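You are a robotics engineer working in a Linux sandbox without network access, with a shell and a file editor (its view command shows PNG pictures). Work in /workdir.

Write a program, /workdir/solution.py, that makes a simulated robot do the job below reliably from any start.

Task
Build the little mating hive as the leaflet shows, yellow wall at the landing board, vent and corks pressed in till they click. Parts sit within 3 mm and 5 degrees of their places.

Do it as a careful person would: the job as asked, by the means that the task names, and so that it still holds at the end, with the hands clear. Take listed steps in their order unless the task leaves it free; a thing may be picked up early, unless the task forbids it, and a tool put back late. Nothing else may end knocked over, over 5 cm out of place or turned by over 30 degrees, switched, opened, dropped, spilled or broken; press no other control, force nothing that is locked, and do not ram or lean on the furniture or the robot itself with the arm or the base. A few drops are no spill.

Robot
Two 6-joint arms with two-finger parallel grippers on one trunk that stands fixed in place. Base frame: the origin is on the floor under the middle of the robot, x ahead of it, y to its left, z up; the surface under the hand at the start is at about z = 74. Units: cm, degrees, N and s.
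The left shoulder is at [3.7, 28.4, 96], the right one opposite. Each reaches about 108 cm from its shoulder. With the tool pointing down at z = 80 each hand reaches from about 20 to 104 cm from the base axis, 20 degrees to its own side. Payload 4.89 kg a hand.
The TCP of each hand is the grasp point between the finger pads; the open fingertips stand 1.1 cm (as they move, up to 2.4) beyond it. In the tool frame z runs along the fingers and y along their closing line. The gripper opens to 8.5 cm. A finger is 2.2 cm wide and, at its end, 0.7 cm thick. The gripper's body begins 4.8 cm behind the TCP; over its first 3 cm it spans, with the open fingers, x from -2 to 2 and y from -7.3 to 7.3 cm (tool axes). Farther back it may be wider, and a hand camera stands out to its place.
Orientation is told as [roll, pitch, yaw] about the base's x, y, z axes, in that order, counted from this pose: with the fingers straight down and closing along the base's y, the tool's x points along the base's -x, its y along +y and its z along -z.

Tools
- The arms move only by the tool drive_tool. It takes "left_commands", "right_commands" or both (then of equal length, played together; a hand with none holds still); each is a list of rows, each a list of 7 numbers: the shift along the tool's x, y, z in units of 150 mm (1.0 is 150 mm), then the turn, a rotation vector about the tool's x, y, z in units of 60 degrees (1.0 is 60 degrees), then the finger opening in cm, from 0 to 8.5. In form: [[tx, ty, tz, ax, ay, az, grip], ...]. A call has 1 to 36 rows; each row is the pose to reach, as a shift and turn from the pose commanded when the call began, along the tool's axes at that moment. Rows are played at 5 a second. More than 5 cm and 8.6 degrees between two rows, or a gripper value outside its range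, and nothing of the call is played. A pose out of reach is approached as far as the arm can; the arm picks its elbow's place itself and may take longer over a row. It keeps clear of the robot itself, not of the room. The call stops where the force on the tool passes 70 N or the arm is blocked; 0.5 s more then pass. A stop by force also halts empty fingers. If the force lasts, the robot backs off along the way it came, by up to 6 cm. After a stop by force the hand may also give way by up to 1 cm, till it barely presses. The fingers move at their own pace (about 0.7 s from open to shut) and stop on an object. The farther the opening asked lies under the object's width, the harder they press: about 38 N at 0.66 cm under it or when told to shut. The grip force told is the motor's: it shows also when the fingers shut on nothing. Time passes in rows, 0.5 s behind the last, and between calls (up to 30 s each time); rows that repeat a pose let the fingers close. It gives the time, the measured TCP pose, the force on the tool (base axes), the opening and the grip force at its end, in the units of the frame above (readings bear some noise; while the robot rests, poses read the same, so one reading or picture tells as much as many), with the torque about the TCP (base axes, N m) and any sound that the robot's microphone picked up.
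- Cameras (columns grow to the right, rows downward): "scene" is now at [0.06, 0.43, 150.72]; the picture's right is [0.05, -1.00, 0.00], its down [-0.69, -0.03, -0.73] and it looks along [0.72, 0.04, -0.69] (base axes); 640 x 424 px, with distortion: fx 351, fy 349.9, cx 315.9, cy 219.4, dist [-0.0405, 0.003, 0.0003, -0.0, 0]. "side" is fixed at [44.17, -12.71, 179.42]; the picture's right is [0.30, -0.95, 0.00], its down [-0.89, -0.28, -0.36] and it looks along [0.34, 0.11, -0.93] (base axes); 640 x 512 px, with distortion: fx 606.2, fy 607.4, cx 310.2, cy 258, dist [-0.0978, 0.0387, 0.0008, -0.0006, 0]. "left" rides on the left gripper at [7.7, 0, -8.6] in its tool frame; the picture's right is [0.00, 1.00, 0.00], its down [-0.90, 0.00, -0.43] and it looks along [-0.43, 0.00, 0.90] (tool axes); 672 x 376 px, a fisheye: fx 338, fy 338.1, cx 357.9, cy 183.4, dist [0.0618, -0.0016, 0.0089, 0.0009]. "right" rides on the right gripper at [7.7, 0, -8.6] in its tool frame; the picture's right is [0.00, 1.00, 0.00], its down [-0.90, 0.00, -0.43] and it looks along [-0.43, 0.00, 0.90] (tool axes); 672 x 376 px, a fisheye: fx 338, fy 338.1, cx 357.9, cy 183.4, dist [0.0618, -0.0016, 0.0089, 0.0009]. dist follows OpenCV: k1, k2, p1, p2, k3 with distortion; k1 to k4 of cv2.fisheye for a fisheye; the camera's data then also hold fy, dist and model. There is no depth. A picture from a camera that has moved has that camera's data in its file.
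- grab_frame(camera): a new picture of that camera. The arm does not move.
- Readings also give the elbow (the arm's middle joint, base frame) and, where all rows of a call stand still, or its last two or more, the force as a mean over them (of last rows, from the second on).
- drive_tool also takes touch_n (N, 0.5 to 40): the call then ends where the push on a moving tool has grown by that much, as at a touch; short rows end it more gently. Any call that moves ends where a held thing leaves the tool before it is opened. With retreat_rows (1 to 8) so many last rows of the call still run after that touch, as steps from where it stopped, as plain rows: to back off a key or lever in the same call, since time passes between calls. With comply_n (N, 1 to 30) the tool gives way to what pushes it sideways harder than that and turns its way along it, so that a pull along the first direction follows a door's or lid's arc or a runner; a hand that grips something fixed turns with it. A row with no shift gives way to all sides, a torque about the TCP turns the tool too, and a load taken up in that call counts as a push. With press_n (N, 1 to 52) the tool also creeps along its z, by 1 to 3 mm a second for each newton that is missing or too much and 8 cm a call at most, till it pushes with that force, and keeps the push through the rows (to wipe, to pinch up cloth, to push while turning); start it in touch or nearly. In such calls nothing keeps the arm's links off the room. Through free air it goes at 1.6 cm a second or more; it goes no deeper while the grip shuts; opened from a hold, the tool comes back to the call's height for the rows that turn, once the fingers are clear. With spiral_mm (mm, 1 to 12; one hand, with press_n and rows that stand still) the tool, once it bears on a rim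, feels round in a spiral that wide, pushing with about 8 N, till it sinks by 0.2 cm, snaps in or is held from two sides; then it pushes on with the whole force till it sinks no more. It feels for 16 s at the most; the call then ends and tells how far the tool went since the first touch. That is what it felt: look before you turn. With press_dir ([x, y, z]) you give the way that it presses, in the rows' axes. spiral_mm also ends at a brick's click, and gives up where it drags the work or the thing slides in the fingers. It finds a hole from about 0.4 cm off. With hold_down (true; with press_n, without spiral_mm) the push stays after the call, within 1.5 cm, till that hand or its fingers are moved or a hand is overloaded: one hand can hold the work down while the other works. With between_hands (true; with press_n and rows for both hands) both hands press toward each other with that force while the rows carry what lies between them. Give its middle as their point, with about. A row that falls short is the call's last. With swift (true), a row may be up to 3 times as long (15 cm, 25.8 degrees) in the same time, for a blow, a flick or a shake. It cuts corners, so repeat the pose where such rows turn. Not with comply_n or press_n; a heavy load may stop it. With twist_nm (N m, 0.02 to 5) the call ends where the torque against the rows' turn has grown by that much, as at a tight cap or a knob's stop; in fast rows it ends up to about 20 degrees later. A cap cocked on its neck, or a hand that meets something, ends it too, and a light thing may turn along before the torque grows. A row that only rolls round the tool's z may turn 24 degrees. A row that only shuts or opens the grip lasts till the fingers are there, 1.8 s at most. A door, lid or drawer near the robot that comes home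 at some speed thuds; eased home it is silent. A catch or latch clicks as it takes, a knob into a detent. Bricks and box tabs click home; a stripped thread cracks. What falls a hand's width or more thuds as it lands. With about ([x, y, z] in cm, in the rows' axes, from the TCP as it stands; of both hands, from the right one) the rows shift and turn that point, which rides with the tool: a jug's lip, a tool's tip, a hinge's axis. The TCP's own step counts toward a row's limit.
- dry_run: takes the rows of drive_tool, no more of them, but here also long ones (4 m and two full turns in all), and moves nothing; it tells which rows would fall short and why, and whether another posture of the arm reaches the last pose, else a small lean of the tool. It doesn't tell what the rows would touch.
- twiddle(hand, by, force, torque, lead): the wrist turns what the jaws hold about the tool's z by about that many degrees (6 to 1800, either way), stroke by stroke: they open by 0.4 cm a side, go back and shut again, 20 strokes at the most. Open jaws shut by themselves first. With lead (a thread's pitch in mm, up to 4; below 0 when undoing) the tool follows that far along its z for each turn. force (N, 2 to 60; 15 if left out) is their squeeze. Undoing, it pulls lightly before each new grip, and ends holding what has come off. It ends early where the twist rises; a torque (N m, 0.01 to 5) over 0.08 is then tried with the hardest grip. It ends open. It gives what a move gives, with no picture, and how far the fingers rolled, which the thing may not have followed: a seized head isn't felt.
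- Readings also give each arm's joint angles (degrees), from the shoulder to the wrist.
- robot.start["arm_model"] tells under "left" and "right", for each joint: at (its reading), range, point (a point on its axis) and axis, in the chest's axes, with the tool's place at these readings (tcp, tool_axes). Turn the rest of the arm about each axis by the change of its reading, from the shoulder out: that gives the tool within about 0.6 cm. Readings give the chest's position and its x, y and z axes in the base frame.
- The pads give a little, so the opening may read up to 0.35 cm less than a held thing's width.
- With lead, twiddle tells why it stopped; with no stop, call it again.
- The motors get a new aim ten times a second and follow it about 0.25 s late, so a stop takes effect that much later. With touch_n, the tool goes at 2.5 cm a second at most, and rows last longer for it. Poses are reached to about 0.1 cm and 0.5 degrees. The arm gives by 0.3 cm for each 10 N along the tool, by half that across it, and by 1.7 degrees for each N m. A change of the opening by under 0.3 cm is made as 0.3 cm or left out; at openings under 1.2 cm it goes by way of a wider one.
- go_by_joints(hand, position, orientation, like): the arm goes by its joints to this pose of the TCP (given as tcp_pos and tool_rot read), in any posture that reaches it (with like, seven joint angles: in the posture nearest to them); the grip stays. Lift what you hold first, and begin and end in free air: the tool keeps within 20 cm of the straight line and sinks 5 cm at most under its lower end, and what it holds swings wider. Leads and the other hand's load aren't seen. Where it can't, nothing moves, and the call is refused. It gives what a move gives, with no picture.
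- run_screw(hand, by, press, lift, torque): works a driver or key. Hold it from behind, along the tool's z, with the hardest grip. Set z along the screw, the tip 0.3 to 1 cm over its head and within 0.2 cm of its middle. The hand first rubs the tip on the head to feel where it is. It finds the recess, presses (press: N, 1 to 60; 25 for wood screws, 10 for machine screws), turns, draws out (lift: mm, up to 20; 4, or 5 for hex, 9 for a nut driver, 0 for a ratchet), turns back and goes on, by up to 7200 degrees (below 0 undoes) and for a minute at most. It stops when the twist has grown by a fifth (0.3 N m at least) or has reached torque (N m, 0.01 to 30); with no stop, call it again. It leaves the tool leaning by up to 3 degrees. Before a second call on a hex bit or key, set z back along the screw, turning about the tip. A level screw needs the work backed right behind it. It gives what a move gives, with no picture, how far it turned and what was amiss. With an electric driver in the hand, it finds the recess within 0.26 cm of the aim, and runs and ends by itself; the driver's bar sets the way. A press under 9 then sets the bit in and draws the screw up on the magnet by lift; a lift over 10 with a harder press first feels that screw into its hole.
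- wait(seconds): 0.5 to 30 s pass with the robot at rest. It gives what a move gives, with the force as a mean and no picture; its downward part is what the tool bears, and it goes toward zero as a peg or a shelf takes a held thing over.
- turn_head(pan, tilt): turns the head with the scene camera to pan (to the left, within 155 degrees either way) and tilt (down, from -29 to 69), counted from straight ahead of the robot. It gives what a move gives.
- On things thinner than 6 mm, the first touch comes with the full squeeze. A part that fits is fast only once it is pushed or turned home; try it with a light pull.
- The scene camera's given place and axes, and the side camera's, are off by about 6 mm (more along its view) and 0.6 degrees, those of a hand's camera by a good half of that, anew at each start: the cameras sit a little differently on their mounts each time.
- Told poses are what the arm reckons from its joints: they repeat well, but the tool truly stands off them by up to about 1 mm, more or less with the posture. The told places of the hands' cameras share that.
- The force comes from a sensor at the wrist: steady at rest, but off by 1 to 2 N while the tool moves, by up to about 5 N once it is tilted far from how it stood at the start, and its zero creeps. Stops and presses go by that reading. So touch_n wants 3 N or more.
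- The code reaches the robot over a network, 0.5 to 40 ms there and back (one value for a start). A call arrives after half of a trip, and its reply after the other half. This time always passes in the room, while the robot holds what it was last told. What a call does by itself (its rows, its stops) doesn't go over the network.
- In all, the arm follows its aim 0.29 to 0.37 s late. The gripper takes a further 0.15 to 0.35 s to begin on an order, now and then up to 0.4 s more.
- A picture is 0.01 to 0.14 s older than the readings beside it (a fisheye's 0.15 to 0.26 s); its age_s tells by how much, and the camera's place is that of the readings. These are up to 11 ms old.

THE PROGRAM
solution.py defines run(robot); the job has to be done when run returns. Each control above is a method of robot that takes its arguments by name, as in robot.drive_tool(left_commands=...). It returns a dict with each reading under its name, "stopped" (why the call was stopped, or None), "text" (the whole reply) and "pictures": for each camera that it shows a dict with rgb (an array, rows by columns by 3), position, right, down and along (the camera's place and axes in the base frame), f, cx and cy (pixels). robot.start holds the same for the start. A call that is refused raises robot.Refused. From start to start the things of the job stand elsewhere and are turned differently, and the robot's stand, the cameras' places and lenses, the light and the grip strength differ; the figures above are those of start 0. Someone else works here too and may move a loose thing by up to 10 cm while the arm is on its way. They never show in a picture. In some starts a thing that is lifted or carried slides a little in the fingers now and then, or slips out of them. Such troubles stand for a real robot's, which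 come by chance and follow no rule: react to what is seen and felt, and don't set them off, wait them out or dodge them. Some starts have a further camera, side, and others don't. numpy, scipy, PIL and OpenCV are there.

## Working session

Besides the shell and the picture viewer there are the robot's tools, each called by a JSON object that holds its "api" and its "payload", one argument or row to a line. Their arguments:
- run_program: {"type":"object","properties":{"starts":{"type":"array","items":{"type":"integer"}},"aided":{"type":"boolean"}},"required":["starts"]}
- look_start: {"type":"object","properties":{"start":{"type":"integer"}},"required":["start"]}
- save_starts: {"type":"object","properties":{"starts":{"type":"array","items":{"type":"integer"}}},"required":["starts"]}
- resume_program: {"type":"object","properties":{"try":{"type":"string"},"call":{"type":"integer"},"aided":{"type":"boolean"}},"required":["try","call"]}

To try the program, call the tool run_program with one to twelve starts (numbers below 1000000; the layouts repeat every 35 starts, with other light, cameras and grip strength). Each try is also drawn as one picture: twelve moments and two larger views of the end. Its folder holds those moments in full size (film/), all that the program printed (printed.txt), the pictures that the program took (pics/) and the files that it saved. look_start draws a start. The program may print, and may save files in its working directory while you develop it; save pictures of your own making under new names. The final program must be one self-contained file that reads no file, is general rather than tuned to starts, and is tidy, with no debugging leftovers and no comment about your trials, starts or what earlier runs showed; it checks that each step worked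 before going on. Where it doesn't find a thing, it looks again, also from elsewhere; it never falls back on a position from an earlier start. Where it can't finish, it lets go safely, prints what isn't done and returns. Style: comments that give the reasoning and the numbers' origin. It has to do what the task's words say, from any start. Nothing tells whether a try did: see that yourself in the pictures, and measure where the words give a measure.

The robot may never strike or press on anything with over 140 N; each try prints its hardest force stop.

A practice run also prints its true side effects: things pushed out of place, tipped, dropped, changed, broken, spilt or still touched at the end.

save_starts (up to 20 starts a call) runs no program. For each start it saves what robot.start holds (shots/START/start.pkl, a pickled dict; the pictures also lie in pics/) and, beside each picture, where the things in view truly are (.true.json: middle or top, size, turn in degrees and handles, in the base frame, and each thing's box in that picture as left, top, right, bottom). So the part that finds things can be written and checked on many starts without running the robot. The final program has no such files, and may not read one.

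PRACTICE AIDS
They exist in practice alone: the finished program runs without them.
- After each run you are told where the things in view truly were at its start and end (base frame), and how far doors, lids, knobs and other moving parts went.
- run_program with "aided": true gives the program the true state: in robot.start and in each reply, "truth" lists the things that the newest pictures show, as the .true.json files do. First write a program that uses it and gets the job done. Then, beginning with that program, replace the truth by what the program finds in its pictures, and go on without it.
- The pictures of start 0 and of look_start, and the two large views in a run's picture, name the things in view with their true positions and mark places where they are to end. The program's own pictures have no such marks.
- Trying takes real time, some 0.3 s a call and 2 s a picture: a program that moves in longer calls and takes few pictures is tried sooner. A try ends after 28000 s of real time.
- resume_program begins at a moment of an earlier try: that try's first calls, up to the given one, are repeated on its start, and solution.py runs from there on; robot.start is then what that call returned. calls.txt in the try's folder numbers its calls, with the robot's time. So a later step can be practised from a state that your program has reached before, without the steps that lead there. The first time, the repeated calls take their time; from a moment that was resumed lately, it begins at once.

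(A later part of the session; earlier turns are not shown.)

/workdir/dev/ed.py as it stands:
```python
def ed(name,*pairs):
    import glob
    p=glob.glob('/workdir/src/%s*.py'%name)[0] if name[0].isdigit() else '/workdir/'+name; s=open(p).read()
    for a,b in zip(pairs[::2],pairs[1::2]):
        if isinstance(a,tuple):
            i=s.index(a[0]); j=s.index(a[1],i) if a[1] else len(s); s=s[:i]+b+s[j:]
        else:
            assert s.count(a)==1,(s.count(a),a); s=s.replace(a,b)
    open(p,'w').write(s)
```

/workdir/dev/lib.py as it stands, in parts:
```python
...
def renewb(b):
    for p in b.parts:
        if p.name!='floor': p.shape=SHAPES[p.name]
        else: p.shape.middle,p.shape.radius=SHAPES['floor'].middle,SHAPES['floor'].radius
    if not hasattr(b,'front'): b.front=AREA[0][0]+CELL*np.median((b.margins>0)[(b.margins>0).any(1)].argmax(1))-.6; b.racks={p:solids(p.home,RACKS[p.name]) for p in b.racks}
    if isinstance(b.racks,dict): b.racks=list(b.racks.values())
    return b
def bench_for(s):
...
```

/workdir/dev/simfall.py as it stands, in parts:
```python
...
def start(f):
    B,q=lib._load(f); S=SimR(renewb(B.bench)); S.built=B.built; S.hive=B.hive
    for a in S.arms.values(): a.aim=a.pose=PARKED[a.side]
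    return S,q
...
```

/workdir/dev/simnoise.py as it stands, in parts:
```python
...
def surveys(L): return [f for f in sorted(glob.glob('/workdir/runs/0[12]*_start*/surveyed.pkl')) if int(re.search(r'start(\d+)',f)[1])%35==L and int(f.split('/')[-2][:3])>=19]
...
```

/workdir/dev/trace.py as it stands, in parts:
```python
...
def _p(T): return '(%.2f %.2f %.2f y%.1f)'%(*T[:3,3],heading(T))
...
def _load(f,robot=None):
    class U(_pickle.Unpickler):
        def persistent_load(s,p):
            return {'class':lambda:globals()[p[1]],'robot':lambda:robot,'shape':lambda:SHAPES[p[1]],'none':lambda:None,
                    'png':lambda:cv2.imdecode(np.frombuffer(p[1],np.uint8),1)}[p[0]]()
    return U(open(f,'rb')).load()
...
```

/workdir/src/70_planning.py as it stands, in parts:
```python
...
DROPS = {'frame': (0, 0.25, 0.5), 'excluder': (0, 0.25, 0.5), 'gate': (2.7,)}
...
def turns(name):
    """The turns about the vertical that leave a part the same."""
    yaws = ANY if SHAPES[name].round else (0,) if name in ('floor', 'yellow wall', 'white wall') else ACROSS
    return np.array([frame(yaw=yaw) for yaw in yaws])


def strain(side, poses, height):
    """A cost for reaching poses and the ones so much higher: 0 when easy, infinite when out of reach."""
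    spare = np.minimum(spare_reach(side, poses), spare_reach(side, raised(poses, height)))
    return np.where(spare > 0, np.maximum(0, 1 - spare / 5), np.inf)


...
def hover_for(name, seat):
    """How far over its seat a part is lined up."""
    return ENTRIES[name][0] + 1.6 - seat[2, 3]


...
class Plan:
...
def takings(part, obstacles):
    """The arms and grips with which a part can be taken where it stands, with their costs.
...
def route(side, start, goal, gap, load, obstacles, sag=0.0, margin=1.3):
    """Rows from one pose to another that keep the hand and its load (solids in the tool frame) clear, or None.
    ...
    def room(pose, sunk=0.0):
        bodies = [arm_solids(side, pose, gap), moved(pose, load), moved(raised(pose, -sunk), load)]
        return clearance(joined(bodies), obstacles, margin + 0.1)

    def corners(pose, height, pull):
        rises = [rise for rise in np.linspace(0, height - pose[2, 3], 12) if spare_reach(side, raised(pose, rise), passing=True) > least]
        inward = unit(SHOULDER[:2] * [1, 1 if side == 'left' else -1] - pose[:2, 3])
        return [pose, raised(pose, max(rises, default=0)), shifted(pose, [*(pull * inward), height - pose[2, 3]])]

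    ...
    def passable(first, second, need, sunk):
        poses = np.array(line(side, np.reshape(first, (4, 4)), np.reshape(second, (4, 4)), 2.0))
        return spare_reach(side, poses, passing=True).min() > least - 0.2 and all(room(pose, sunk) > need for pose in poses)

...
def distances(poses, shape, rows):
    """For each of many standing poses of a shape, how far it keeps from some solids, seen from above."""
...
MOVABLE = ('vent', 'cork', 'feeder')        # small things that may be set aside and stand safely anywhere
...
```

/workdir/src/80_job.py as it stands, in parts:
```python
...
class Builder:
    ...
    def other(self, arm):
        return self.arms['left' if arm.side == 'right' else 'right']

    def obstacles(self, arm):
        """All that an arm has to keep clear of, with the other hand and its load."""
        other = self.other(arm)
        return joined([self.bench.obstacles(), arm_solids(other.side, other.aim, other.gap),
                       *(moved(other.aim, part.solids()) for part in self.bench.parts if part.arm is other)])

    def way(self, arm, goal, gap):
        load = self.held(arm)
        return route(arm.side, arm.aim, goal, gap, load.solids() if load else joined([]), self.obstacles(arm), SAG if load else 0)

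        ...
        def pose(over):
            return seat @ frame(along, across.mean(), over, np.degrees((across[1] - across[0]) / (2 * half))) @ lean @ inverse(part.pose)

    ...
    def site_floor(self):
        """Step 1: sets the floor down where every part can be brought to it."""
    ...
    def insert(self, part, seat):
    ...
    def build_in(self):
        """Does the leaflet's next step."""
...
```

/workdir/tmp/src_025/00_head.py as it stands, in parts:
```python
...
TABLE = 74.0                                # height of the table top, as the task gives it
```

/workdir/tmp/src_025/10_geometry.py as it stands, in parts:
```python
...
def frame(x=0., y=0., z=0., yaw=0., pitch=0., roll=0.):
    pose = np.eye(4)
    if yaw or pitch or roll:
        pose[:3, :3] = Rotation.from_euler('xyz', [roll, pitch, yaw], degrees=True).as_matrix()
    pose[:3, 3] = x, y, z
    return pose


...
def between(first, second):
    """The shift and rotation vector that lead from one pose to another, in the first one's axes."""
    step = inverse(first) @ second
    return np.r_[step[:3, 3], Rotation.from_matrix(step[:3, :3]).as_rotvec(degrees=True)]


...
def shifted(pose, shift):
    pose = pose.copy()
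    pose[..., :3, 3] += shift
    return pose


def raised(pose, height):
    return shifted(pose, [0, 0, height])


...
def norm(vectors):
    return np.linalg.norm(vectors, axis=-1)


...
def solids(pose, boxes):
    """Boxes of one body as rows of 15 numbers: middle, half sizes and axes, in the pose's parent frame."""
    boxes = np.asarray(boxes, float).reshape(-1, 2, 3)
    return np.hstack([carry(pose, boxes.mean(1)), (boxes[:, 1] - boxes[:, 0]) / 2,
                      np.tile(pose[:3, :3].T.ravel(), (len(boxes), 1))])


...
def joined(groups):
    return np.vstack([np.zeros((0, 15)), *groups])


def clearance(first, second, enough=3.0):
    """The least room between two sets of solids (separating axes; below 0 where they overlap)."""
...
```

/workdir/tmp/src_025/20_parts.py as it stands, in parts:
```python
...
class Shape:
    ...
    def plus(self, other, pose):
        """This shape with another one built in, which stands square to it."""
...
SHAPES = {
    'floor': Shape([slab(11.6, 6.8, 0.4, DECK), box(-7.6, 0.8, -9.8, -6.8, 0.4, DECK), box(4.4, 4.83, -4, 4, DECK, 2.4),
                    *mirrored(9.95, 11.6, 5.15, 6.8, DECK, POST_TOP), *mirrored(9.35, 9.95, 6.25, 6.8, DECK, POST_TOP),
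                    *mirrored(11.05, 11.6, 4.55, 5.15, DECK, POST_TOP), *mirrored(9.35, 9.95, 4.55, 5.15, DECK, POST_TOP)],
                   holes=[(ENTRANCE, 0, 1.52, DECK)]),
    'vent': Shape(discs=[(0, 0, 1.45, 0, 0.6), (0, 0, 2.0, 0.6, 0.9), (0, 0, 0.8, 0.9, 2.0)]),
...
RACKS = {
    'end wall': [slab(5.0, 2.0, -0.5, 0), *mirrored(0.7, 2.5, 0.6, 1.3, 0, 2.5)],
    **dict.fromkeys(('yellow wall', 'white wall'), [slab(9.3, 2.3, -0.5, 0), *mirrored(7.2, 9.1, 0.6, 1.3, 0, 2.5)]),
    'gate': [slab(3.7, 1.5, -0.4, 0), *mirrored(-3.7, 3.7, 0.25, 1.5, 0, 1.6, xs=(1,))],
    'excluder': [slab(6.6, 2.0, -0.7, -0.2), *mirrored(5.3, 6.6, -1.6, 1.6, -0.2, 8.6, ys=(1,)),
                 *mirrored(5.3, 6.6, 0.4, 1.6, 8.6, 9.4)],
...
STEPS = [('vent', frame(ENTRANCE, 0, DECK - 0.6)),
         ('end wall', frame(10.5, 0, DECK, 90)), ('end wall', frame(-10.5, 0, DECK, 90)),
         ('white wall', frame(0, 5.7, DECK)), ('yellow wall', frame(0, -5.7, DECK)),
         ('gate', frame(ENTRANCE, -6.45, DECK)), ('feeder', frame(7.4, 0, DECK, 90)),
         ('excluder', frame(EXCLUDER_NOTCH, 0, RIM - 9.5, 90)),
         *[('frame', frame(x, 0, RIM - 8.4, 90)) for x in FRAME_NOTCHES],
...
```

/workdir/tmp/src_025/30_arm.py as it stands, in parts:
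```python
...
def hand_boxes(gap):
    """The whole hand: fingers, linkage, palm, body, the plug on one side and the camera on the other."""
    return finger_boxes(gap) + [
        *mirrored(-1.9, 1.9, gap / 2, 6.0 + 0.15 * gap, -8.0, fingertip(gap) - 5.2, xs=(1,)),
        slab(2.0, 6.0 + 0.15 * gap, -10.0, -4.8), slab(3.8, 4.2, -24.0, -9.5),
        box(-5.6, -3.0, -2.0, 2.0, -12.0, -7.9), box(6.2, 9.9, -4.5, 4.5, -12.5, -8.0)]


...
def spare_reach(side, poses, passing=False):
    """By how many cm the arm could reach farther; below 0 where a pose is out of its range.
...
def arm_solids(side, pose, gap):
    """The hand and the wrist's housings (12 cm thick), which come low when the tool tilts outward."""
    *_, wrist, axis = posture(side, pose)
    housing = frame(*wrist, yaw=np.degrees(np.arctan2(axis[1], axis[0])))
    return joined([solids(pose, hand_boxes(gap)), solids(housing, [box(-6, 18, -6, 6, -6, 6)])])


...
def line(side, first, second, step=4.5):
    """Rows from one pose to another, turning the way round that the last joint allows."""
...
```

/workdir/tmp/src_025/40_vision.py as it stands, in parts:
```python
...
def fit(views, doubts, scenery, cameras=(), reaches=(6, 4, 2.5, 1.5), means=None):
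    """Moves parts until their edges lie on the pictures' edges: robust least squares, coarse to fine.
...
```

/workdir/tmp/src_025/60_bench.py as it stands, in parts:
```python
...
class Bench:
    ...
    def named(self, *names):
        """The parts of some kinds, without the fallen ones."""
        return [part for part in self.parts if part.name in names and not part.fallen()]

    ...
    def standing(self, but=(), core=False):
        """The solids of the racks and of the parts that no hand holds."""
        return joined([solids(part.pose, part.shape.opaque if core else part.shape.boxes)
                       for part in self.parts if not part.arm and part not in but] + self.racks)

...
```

```bash
cd /workdir && cat > dev/sites.py <<'EOF'
"""dev: how many sites are feasible in each layout, and what the near misses lack: sites.py seed layouts..."""
from simnoise import *
def noisy(L,seed):
    fs=surveys(L); rng=np.random.default_rng(seed*100+L)
    B=renewb(lib._load(fs[seed%len(fs)]).bench) if fs else bench_for(L)
    if seed:
        common=rng.normal(0,.1,2)
        for p in B.parts: p.pose=p.home=shifted(p.pose,[*common+rng.normal(0,.06,2),0])@frame(yaw=rng.normal(0,.2))
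        B.racks=[solids(p.pose,RACKS[p.name]) for p in B.parts if p.name in RACKS]
        B.margins=np.maximum(B.margins-rng.choice([0,.3,.6]),0)
    return B
def study(a,show=0):
    bench=noisy(*a); floor = bench.named('floor')[0]
    sites = np.array([floor.pose] + [frame(x, y, TABLE, yaw) for yaw in (-90, -80, -100, 0, 90, 180) for x in np.arange(55, 90, 0.5) for y in np.arange(-40, 40, 1.5)])
    plate = np.array([[x, y, 0, 1] for x in (-11.6, 11.6) for y in (-6.8, 6.8)])
    edge = bench.room((sites @ plate.T).transpose(0, 2, 1)).min(1)
    sites, edge = sites[edge > 0], edge[edge > 0]
    loose = bench.named(*MOVABLE)
    apart = distances(sites, floor.shape, joined([bench.standing([floor, *loose]), bench.foreign]))
    dg=distances(sites, floor.shape, joined([part.solids() for part in bench.named('gate')]))
    usable = (apart > 1.0) & (dg > 5.5)
    sites,edge,apart,dg=sites[usable],edge[usable],apart[usable],dg[usable]
    def easiest(options, targets, hover):
        return np.min([np.full(len(sites), np.inf)] + [(cost + strain(side, ends @ grip.pose, hover + 1)) for cost, side, grip in options for ends in targets], 0)
    bad=[[] for s in sites]
    for i in np.nonzero(~np.isfinite(easiest(takings(floor, bench.obstacles([floor])), [sites], 10)))[0]: bad[i].append('floor')
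    built = floor.shape
    options = {part: takings(part, bench.obstacles([part, floor, *loose])) for part in bench.parts if part is not floor}
    for name, seat in STEPS:
        hive, hover = solids(np.eye(4), built.boxes), hover_for(name, seat)
        @functools.cache
        def fitting(grip):
            return [seat @ turn for turn in turns(name)[::3 if SHAPES[name].round else 1]
                    if clearance(solids(raised(seat @ turn @ grip.pose, max(DROPS.get(name, (0,)))), hand_boxes(grip.release)), hive) > 0.06]
        for k,part in enumerate(bench.named(name)):
            if name not in MOVABLE:
                best = np.min([np.full(len(sites), np.inf)] + [easiest([option], [sites @ end for end in fitting(option[2])], hover) for option in options[part]], 0)
                for i in np.nonzero(~np.isfinite(best))[0]: bad[i].append(name[:6])
        built = built.plus(SHAPES[name], seat)
    import collections
    c=collections.Counter(tuple(sorted(set(b))) for b in bad if len(set(b))<2)
    few={p.name:len(o) for p,o in options.items() if len(o)<4}
    out='%d/%d sites %d %s few %s'%(*a,len(sites),dict(c),few)
    for i in sorted(range(len(sites)),key=lambda i:len(set(bad[i])))[:show]: out+='\n  %s edge %.1f apart %.1f gate %.1f %s'%(lib._p(sites[i]),edge[i],apart[i],dg[i],sorted(set(bad[i])))
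    return out
if __name__=='__main__':
    from multiprocessing import Pool
    A=[(int(L),int(sys.argv[1])) for L in sys.argv[2:]]
    if len(A)==1: print(study(A[0],16))
    else:
        for l in Pool(2).imap(study,A): print(l,flush=True)
EOF
./py dev/sites.py 2 8; ./py dev/sites.py 0 $(seq 0 34)
```

```text
8/2 sites 394 {('frame',): 33} few {'frame': 0}
  (65.50 -40.00 74.00 y-90.0) edge 0.0 apart 1.4 gate 16.4 ['frame']
  (65.50 -38.50 74.00 y-90.0) edge 0.0 apart 1.4 gate 14.9 ['frame']
  (65.50 -37.00 74.00 y-90.0) edge 0.0 apart 1.4 gate 13.4 ['frame']
  (65.50 -35.50 74.00 y-90.0) edge 0.0 apart 1.4 gate 11.9 ['frame']
  (65.50 11.00 74.00 y-90.0) edge 0.0 apart 1.2 gate 6.0 ['frame']
  (65.50 12.50 74.00 y-90.0) edge 0.0 apart 1.2 gate 7.5 ['frame']
  (65.50 14.00 74.00 y-90.0) edge 0.0 apart 1.1 gate 9.0 ['frame']
  (65.50 15.50 74.00 y-90.0) edge 0.0 apart 1.1 gate 10.5 ['frame']
  (65.50 17.00 74.00 y-90.0) edge 0.0 apart 1.0 gate 12.0 ['frame']
  (78.00 3.50 74.00 y-90.0) edge 12.6 apart 1.0 gate 5.8 ['frame']
  (78.00 5.00 74.00 y-90.0) edge 12.6 apart 1.7 gate 5.8 ['frame']
  (78.50 3.50 74.00 y-90.0) edge 13.2 apart 1.0 gate 6.3 ['frame']
  (78.50 5.00 74.00 y-90.0) edge 13.2 apart 1.7 gate 6.3 ['frame']
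  (79.00 3.50 74.00 y-90.0) edge 13.5 apart 1.0 gate 6.8 ['frame']
  (79.00 5.00 74.00 y-90.0) edge 13.5 apart 1.7 gate 6.8 ['frame']
  (79.50 3.50 74.00 y-90.0) edge 14.1 apart 1.0 gate 7.3 ['frame']
0/0 sites 441 {(): 34, ('end wa',): 119, ('white ',): 10, ('gate',): 6} few {}
1/0 sites 890 {(): 44, ('end wa',): 234, ('white ',): 25, ('gate',): 7} few {}
2/0 sites 539 {('end wa',): 159, (): 103, ('crown ',): 1, ('gate',): 12} few {}
3/0 sites 699 {(): 98, ('end wa',): 197, ('crown ',): 1, ('white ',): 18, ('gate',): 12} few {}
4/0 sites 603 {(): 19, ('crown ',): 6, ('end wa',): 191, ('roof',): 21, ('gate',): 12} few {}
5/0 sites 567 {(): 42, ('crown ',): 1, ('end wa',): 182, ('white ',): 18, ('gate',): 7} few {}
6/0 sites 1219 {(): 195, ('crown ',): 67, ('frame',): 77, ('roof',): 111, ('end wa',): 61, ('gate',): 53} few {}
7/0 sites 967 {(): 17, ('end wa',): 327, ('crown ',): 6, ('roof',): 21, ('gate',): 8} few {}
8/0 sites 389 {('end wa',): 80, (): 33, ('white ',): 10, ('gate',): 4} few {}
9/0 sites 338 {('crown ',): 16, (): 23, ('end wa',): 20, ('gate',): 16} few {}
10/0 sites 350 {('crown ',): 6, (): 12, ('white ',): 5, ('end wa',): 50} few {'end wall': 3}
11/0 sites 654 {(): 79, ('end wa',): 187, ('crown ',): 1, ('white ',): 18, ('gate',): 10} few {}
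12/0 sites 490 {(): 18, ('end wa',): 197, ('gate',): 4} few {}
13/0 sites 2671 {(): 885, ('crown ',): 142, ('white ',): 47, ('roof',): 163, ('end wa',): 188, ('gate',): 140} few {}
14/0 sites 418 {(): 34, ('end wa',): 123, ('white ',): 10, ('gate',): 6} few {}
15/0 sites 617 {(): 16, ('crown ',): 6, ('end wa',): 188, ('roof',): 21, ('gate',): 9} few {}
16/0 sites 486 {('crown ',): 10, (): 19, ('end wa',): 85, ('gate',): 3} few {'end wall': 2}
17/0 sites 586 {(): 15, ('crown ',): 6, ('end wa',): 195, ('roof',): 21, ('gate',): 10} few {}
18/0 sites 517 {(): 16, ('crown ',): 6, ('end wa',): 129, ('roof',): 21, ('gate',): 10} few {}
19/0 sites 2468 {('white ',): 33, (): 742, ('crown ',): 142, ('roof',): 169, ('end wa',): 166, ('gate',): 168} few {}
20/0 sites 605 {('end wa',): 197, (): 21, ('crown ',): 1, ('gate',): 5} few {}
21/0 sites 563 {(): 20, ('end wa',): 196, ('gate',): 3} few {}
22/0 sites 535 {('crown ',): 6, (): 16, ('end wa',): 117, ('gate',): 2} few {'end wall': 2}
23/0 sites 2488 {(): 758, ('crown ',): 142, ('white ',): 35, ('roof',): 173, ('end wa',): 166, ('gate',): 198} few {}
24/0 sites 647 {(): 41, ('crown ',): 1, ('end wa',): 175, ('white ',): 18, ('gate',): 7} few {}
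25/0 sites 617 {(): 16, ('crown ',): 6, ('end wa',): 186, ('roof',): 21, ('gate',): 9} few {}
26/0 sites 415 {('end wa',): 153, (): 21, ('gate',): 4} few {}
27/0 sites 1243 {(): 217, ('crown ',): 64, ('frame',): 113, ('roof',): 111, ('end wa',): 49, ('gate',): 70} few {}
28/0 sites 707 {(): 16, ('crown ',): 6, ('end wa',): 213, ('roof',): 21, ('gate',): 10} few {}
29/0 sites 622 {(): 84, ('end wa',): 173, ('white ',): 18, ('gate',): 12} few {}
30/0 sites 1294 {(): 205, ('crown ',): 67, ('frame',): 89, ('roof',): 111, ('end wa',): 76, ('gate',): 68} few {}
31/0 sites 566 {(): 24, ('crown ',): 2, ('end wa',): 196, ('gate',): 5} few {}
32/0 sites 1323 {('frame',): 113, (): 214, ('crown ',): 66, ('roof',): 111, ('end wa',): 84, ('gate',): 69} few {}
33/0 sites 597 {(): 16, ('end wa',): 162, ('crown ',): 6, ('roof',): 21, ('gate',): 10} few {}
34/0 sites 541 {(): 76, ('end wa',): 185, ('crown ',): 1, ('white ',): 18, ('gate',): 9} few {}
```

```bash
cd /workdir && cat > tmp/e3.py <<'EOF'
import sys; sys.path.insert(0,'dev')
from ed import ed
ed('70',
'''    At the end of the reach or in a tight corner, only a grip between the usual ones may fit.
    """
    options = []
    for choice in (grips(part.name), grips(part.name, fine=True)):
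''',
'''    At the end of the reach or in a tight corner, only a grip between the usual ones may fit.  If none does,
    one that lacks a millimetre is tried: that is within the measures' error, and the hand comes in by touch.
    """
    options = []
    for fine, least in ((False, 0.08), (True, 0.08), (False, -0.1)):
        choice = grips(part.name, fine)
''',
'''if cost < np.inf else 0
                if room > 0.08:
''',
'''if cost < np.inf else least
                if room > least:
''',
"def grips(name, fine=False):","def grips(name, fine):")
EOF
./py tmp/e3.py; grep -n "grips(" src/*.py; (time ./py dev/simnoise.py tmp/sn1.txt 2,1,3 $(seq 0 34)) > tmp/sn1.time 2>&1 &
sleep 560; cut -c1-150 /workdir/tmp/sn1.txt | grep -c " ok "; grep -v " ok " /workdir/tmp/sn1.txt
```

```text
src/70_planning.py:42:def grips(name, fine):
src/70_planning.py:110:        choice = grips(part.name, fine)
41
29/2 FAIL no free way for the left arm 25s floor:l0/0.0 site (65.50 11.00 74.00 y-90.0) 10s gate:l17 d2.7/0.8 exclu:r0 d0.5/0.5 frame:r0 d0.5/1.3 frame:r0 d0.5/0.9 frame:r0 d0.5/0.6 frame:r0 d0.5/0.4 cork:r30/2.6
```

```bash
cd /workdir && cat > tmp/t29.py <<'EOF'
import sys; sys.path.insert(0,'dev')
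from sites import *
import traceback
S=Sim(noisy(29,2))
w0=Sim.travel
def tr(s,arm,goal,opening=None):
    try: return w0(s,arm,goal,opening)
    except Trouble:
        print('from',lib._p(arm.aim),arm.aim[:3,2],'to',lib._p(goal),goal[:3,2],'other',lib._p(s.other(arm).aim),s.other(arm).aim[:3,2],'gap',arm.gap,opening)
        print('room',clearance(arm_solids(arm.side,arm.aim,8.5),s.obstacles(arm)),'reach',spare_reach(arm.side,arm.aim)); raise
Sim.travel=tr
try:
    S.site_floor()
    while S.built<len(STEPS): S.build_in()
except Trouble: print(traceback.format_exc()[-1500:],S.built)
EOF
./py tmp/t29.py; sleep 420; grep -c " ok " tmp/sn1.txt; grep -v " ok " tmp/sn1.txt; cat tmp/sn1.time
```

```text
from (50.35 21.15 111.89 y135.0) [ 0.35 -0.35 -0.87] to (97.02 15.66 82.27 y149.2) [ 0.22 -0.13 -0.97] other (38.00 -54.00 108.00 y180.0) [ 0.  0. -1.] gap 8.5 5.2
room 3.0 reach 28.12037417976516
Traceback (most recent call last):
  File "/workdir/tmp/t29.py", line 14, in <module>
    while S.built<len(STEPS): S.build_in()
                              ~~~~~~~~~~^^
  File "/workdir/src/80_job.py", line 556, in build_in
    self.insert(part, seat)
    ~~~~~~~~~~~^^^^^^^^^^^^
  File "/workdir/src/80_job.py", line 522, in insert
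    arm, plan, over = self.bring(part, seat)
                      ~~~~~~~~~~^^^^^^^^^^^^
  File "/workdir/src/80_job.py", line 519, in bring
    return self.take(part, plan), plan, raised(target @ plan.turn, hover)
           ~~~~~~~~~^^^^^^^^^^^^
  File "/workdir/dev/sim.py", line 32, in take
    return Builder.take(s,part,plan)
           ~~~~~~~~~~~~^^^^^^^^^^^^^
  File "/workdir/src/80_job.py", line 262, in take
    self.travel(arm, grip.backed(part.pose @ grip.pose, 5), grip.opening)
    ~~~~~~~~~~~^^^^^^^^^^^^^^^^^^^^^^^^^^^^^^^^^^^^^^^^^^^^^^^^^^^^^^^^^^
  File "/workdir/tmp/t29.py", line 7, in tr
    try: return w0(s,arm,goal,opening)
                ~~^^^^^^^^^^^^^^^^^^^^
  File "/workdir/src/80_job.py", line 62, in travel
    raise Trouble('no free way for the %s arm' % arm.side)
lib.Trouble: no free way for the left arm
 14
72
29/2 FAIL no free way for the left arm 25s floor:l0/0.0 site (65.50 11.00 74.00 y-90.0) 10s gate:l17 d2.7/0.8 exclu:r0 d0.5/0.5 frame:r0 d0.5/1.3 frame:r0 d0.5/0.9 frame:r0 d0.5/0.6 frame:r0 d0.5/0.4 cork:r30/2.6
29/1 FAIL no free way for the left arm 33s floor:l0/0.0 site (65.00 11.00 74.00 y-90.0) 14s gate:l17 d2.7/0.8 exclu:r0 d0.5/0.5 frame:r0 d0.5/1.0 frame:r0 d0.5/0.9 frame:r0 d0.5/0.5 frame:r0 d0.5/0.4 cork:r30/2.6
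```

```bash
cd /workdir && cat > tmp/t29.py <<'EOF'
import sys; sys.path.insert(0,'dev')
from sites import *
S=Sim(noisy(29,2))
w0=Sim.travel
def tr(s,arm,goal,opening=None):
    try: return w0(s,arm,goal,opening)
    except Trouble:
        print('narrow',s.way(arm,goal,opening) is not None)
        for g in (8.5,opening): print([round(clearance(arm_solids(arm.side,raised(goal,h),g),s.obstacles(arm)),2) for h in range(0,40,4)])
        print([round(float(spare_reach(arm.side,raised(goal,h))),2) for h in range(0,40,4)]); print(s.bench.foreign[:,:6][abs(s.bench.foreign[:,1]-15)<9]); raise SystemExit
Sim.travel=tr
S.site_floor()
while S.built<len(STEPS): S.build_in()
EOF
./py tmp/t29.py; sleep 300; grep -c " ok " tmp/sn1.txt; grep -v " ok " tmp/sn1.txt | cut -c1-100; cat tmp/sn1.time
```

```text
narrow False
[np.float64(0.59), np.float64(0.59), np.float64(0.59), np.float64(0.59), np.float64(0.68), np.float64(1.38), 3.0, 3.0, 3.0, 3.0]
[np.float64(0.63), np.float64(0.63), np.float64(0.63), np.float64(0.63), np.float64(0.63), np.float64(2.24), 3.0, 3.0, 3.0, 3.0]
[2.98, 2.5, 1.84, 0.97, -0.08, -1.31, -2.71, -4.28, -6.0, -7.87]
[[107.25   6.35  88.     4.65   1.35  14.  ]
 [107.25   9.35  88.     4.65   1.35  14.  ]
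 [107.1   12.35  88.     4.8    1.35  14.  ]
 [103.95  15.35  88.     1.65   1.35  14.  ]
 [103.5   18.35  88.     1.2    1.35  14.  ]
 [106.95  21.35  88.     4.95   1.35  14.  ]
 [110.7   13.55  76.55   0.6    0.15   2.55]
 [111.    15.35  76.55   0.9    1.35   2.55]
 [111.45  17.    76.55   0.45   0.     2.55]]
98
29/2 FAIL no free way for the left arm 25s floor:l0/0.0 site (65.50 11.00 74.00 y-90.0) 10s gate:l17
29/1 FAIL no free way for the left arm 33s floor:l0/0.0 site (65.00 11.00 74.00 y-90.0) 14s gate:l17
29/3 FAIL no free way for the left arm 26s floor:l0/0.0 site (65.00 11.00 74.00 y-90.0) 11s gate:l17
```

```bash
cd /workdir && cat tmp/sn1.time; grep -c " ok " tmp/sn1.txt; grep -v " ok " tmp/sn1.txt | cut -c1-100; grep -o "REACH[^ ]* [^ ]*\|NOWATCH[0-9]*" tmp/sn1.txt | sort | uniq -c; cat > tmp/e4.py <<'EOF'
import sys; sys.path.insert(0,'dev')
from ed import ed
ed('70',
("        poses = np.array(line(side, np.reshape(first","    return route(side, start, goal, gap, load, obstacles, sag - 1.5)"),
'''        first, second = np.reshape([first, second], (2, 4, 4))
        poses = np.array([first, *line(side, first, second, 2.0)])
        return spare_reach(side, poses, passing=True).min() > least - 0.2 and all(room(pose, sunk) > need for pose in poses[1:])

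    needs = [min(margin, room(start) - 0.1), margin, margin, margin, min(margin, room(goal) - 0.1)]
    pulls, least = (0, 7, 16, 28), min(0, spare_reach(side, start, passing=True) - 0.05)
    for rise, one, other in sorted(itertools.product((0, 2, 4, 7, 10, 14, 19), pulls, pulls),
                                   key=lambda way: 2 * way[0] + way[1] + way[2]):
        height = max(start[2, 3], goal[2, 3]) + rise
        points = corners(start, height, one) + corners(goal, height, other)[::-1]
        legs = [(index, *leg) for index, leg in enumerate(zip(points, points[1:])) if norm(between(*leg)) > 1e-3]
        # The last legs are checked backward, as the room that a leg begins with counts for the leg before.
        if all(passable(*(tuple(pose.ravel()) for pose in leg[::-1 if index > 2 else 1]), needs[index], sag * (2 - abs(index - 2)) / 2)
               for index, *leg in legs):
            return [pose for _, first, second in legs for pose in line(side, first, second, 4.0) + [second]]
''')
EOF
./py tmp/e4.py; ./py dev/simnoise.py tmp/sn0.txt 1,2 29 8; cut -c1-200 tmp/sn0.txt
```

```text
real	24m13.795s
user	42m58.026s
sys	0m24.183s
102
29/2 FAIL no free way for the left arm 25s floor:l0/0.0 site (65.50 11.00 74.00 y-90.0) 10s gate:l17
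29/1 FAIL no free way for the left arm 33s floor:l0/0.0 site (65.00 11.00 74.00 y-90.0) 14s gate:l17
29/3 FAIL no free way for the left arm 26s floor:l0/0.0 site (65.00 11.00 74.00 y-90.0) 11s gate:l17
29/1 ok 22s floor:l0/0.0 site (65.00 11.00 74.00 y-90.0) 11s gate:l17 d2.7/0.8 exclu:r0 d0.5/0.5 frame:r0 d0.5/1.0 frame:r0 d0.5/0.9 frame:r0 d0.5/0.5 frame:r0 d0.5/0.4 cork:r30/2.6
8/1 ok 24s cork:r0/0.0 floor:r0/0.1 site (70.50 6.50 74.00 y180.0) 13s vent:r36/4.8 gate:l17 d2.7/1.0 exclu:r0 d0.5/0.5 frame:r15 d0.5/1.4 frame:r0 d0.5/1.2 frame:r0 d0.5/0.8 frame:r0 d0.5/0.6
29/2 ok 21s floor:l0/0.0 site (65.50 11.00 74.00 y-90.0) 11s gate:l17 d2.7/0.8 exclu:r0 d0.5/0.5 frame:r0 d0.5/1.3 frame:r0 d0.5/0.9 frame:r0 d0.5/0.6 frame:r0 d0.5/0.4 cork:r30/2.6
8/2 ok 23s cork:r0/0.0 floor:r0/0.1 site (70.50 6.50 74.00 y180.0) 12s vent:r30/3.9 gate:l17 d2.7/1.0 exclu:r0 d0.5/0.5 frame:r15 d0.5/1.5 frame:r0 d0.5/1.2 frame:r0 d0.5/1.0 frame:r0 d0.5/0.6
```

```bash
cd /workdir && ls && wc -l src/*.py && cat dev/build.py
```

```text
dev
pics
py
runs
shots
solution.py
src
start0
tmp
    16 src/00_head.py
   155 src/10_geometry.py
   170 src/20_parts.py
   197 src/30_arm.py
   163 src/40_vision.py
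   172 src/50_finding.py
    98 src/55_space.py
   243 src/60_bench.py
   313 src/70_planning.py
   160 src/75_righting.py
   669 src/80_job.py
  2356 total
"""dev: concatenates src/*.py (and optionally dev tails; a .pkl argument is a checkpoint to resume) into solution.py"""
import sys,glob,os
def source(*args):
    ck=[os.path.abspath(a) for a in args if a.endswith('.pkl')]; tails=[a for a in args if a.endswith('.py')]
    s=''.join(open(f).read() for f in sorted(glob.glob('/workdir/src/*.py')))
    if tails: return s+'\n\nRESUME=%r\n'%(ck[0] if ck else None)+''.join('\n\n'+open(t).read() for t in tails)
    return ''.join(l for l in s.splitlines(True) if not l.strip().startswith(('TRACE(','LOG.append(')))
if __name__=='__main__':
    s=source(*sys.argv[1:]); compile(s,'solution.py','exec'); open('/workdir/solution.py','w').write(s); print(len(s.splitlines()),'lines')
```

```bash
cd /workdir && cp -r src tmp/src_026 && ./py dev/build.py dev/trace.py
```

```text
2443 lines
```

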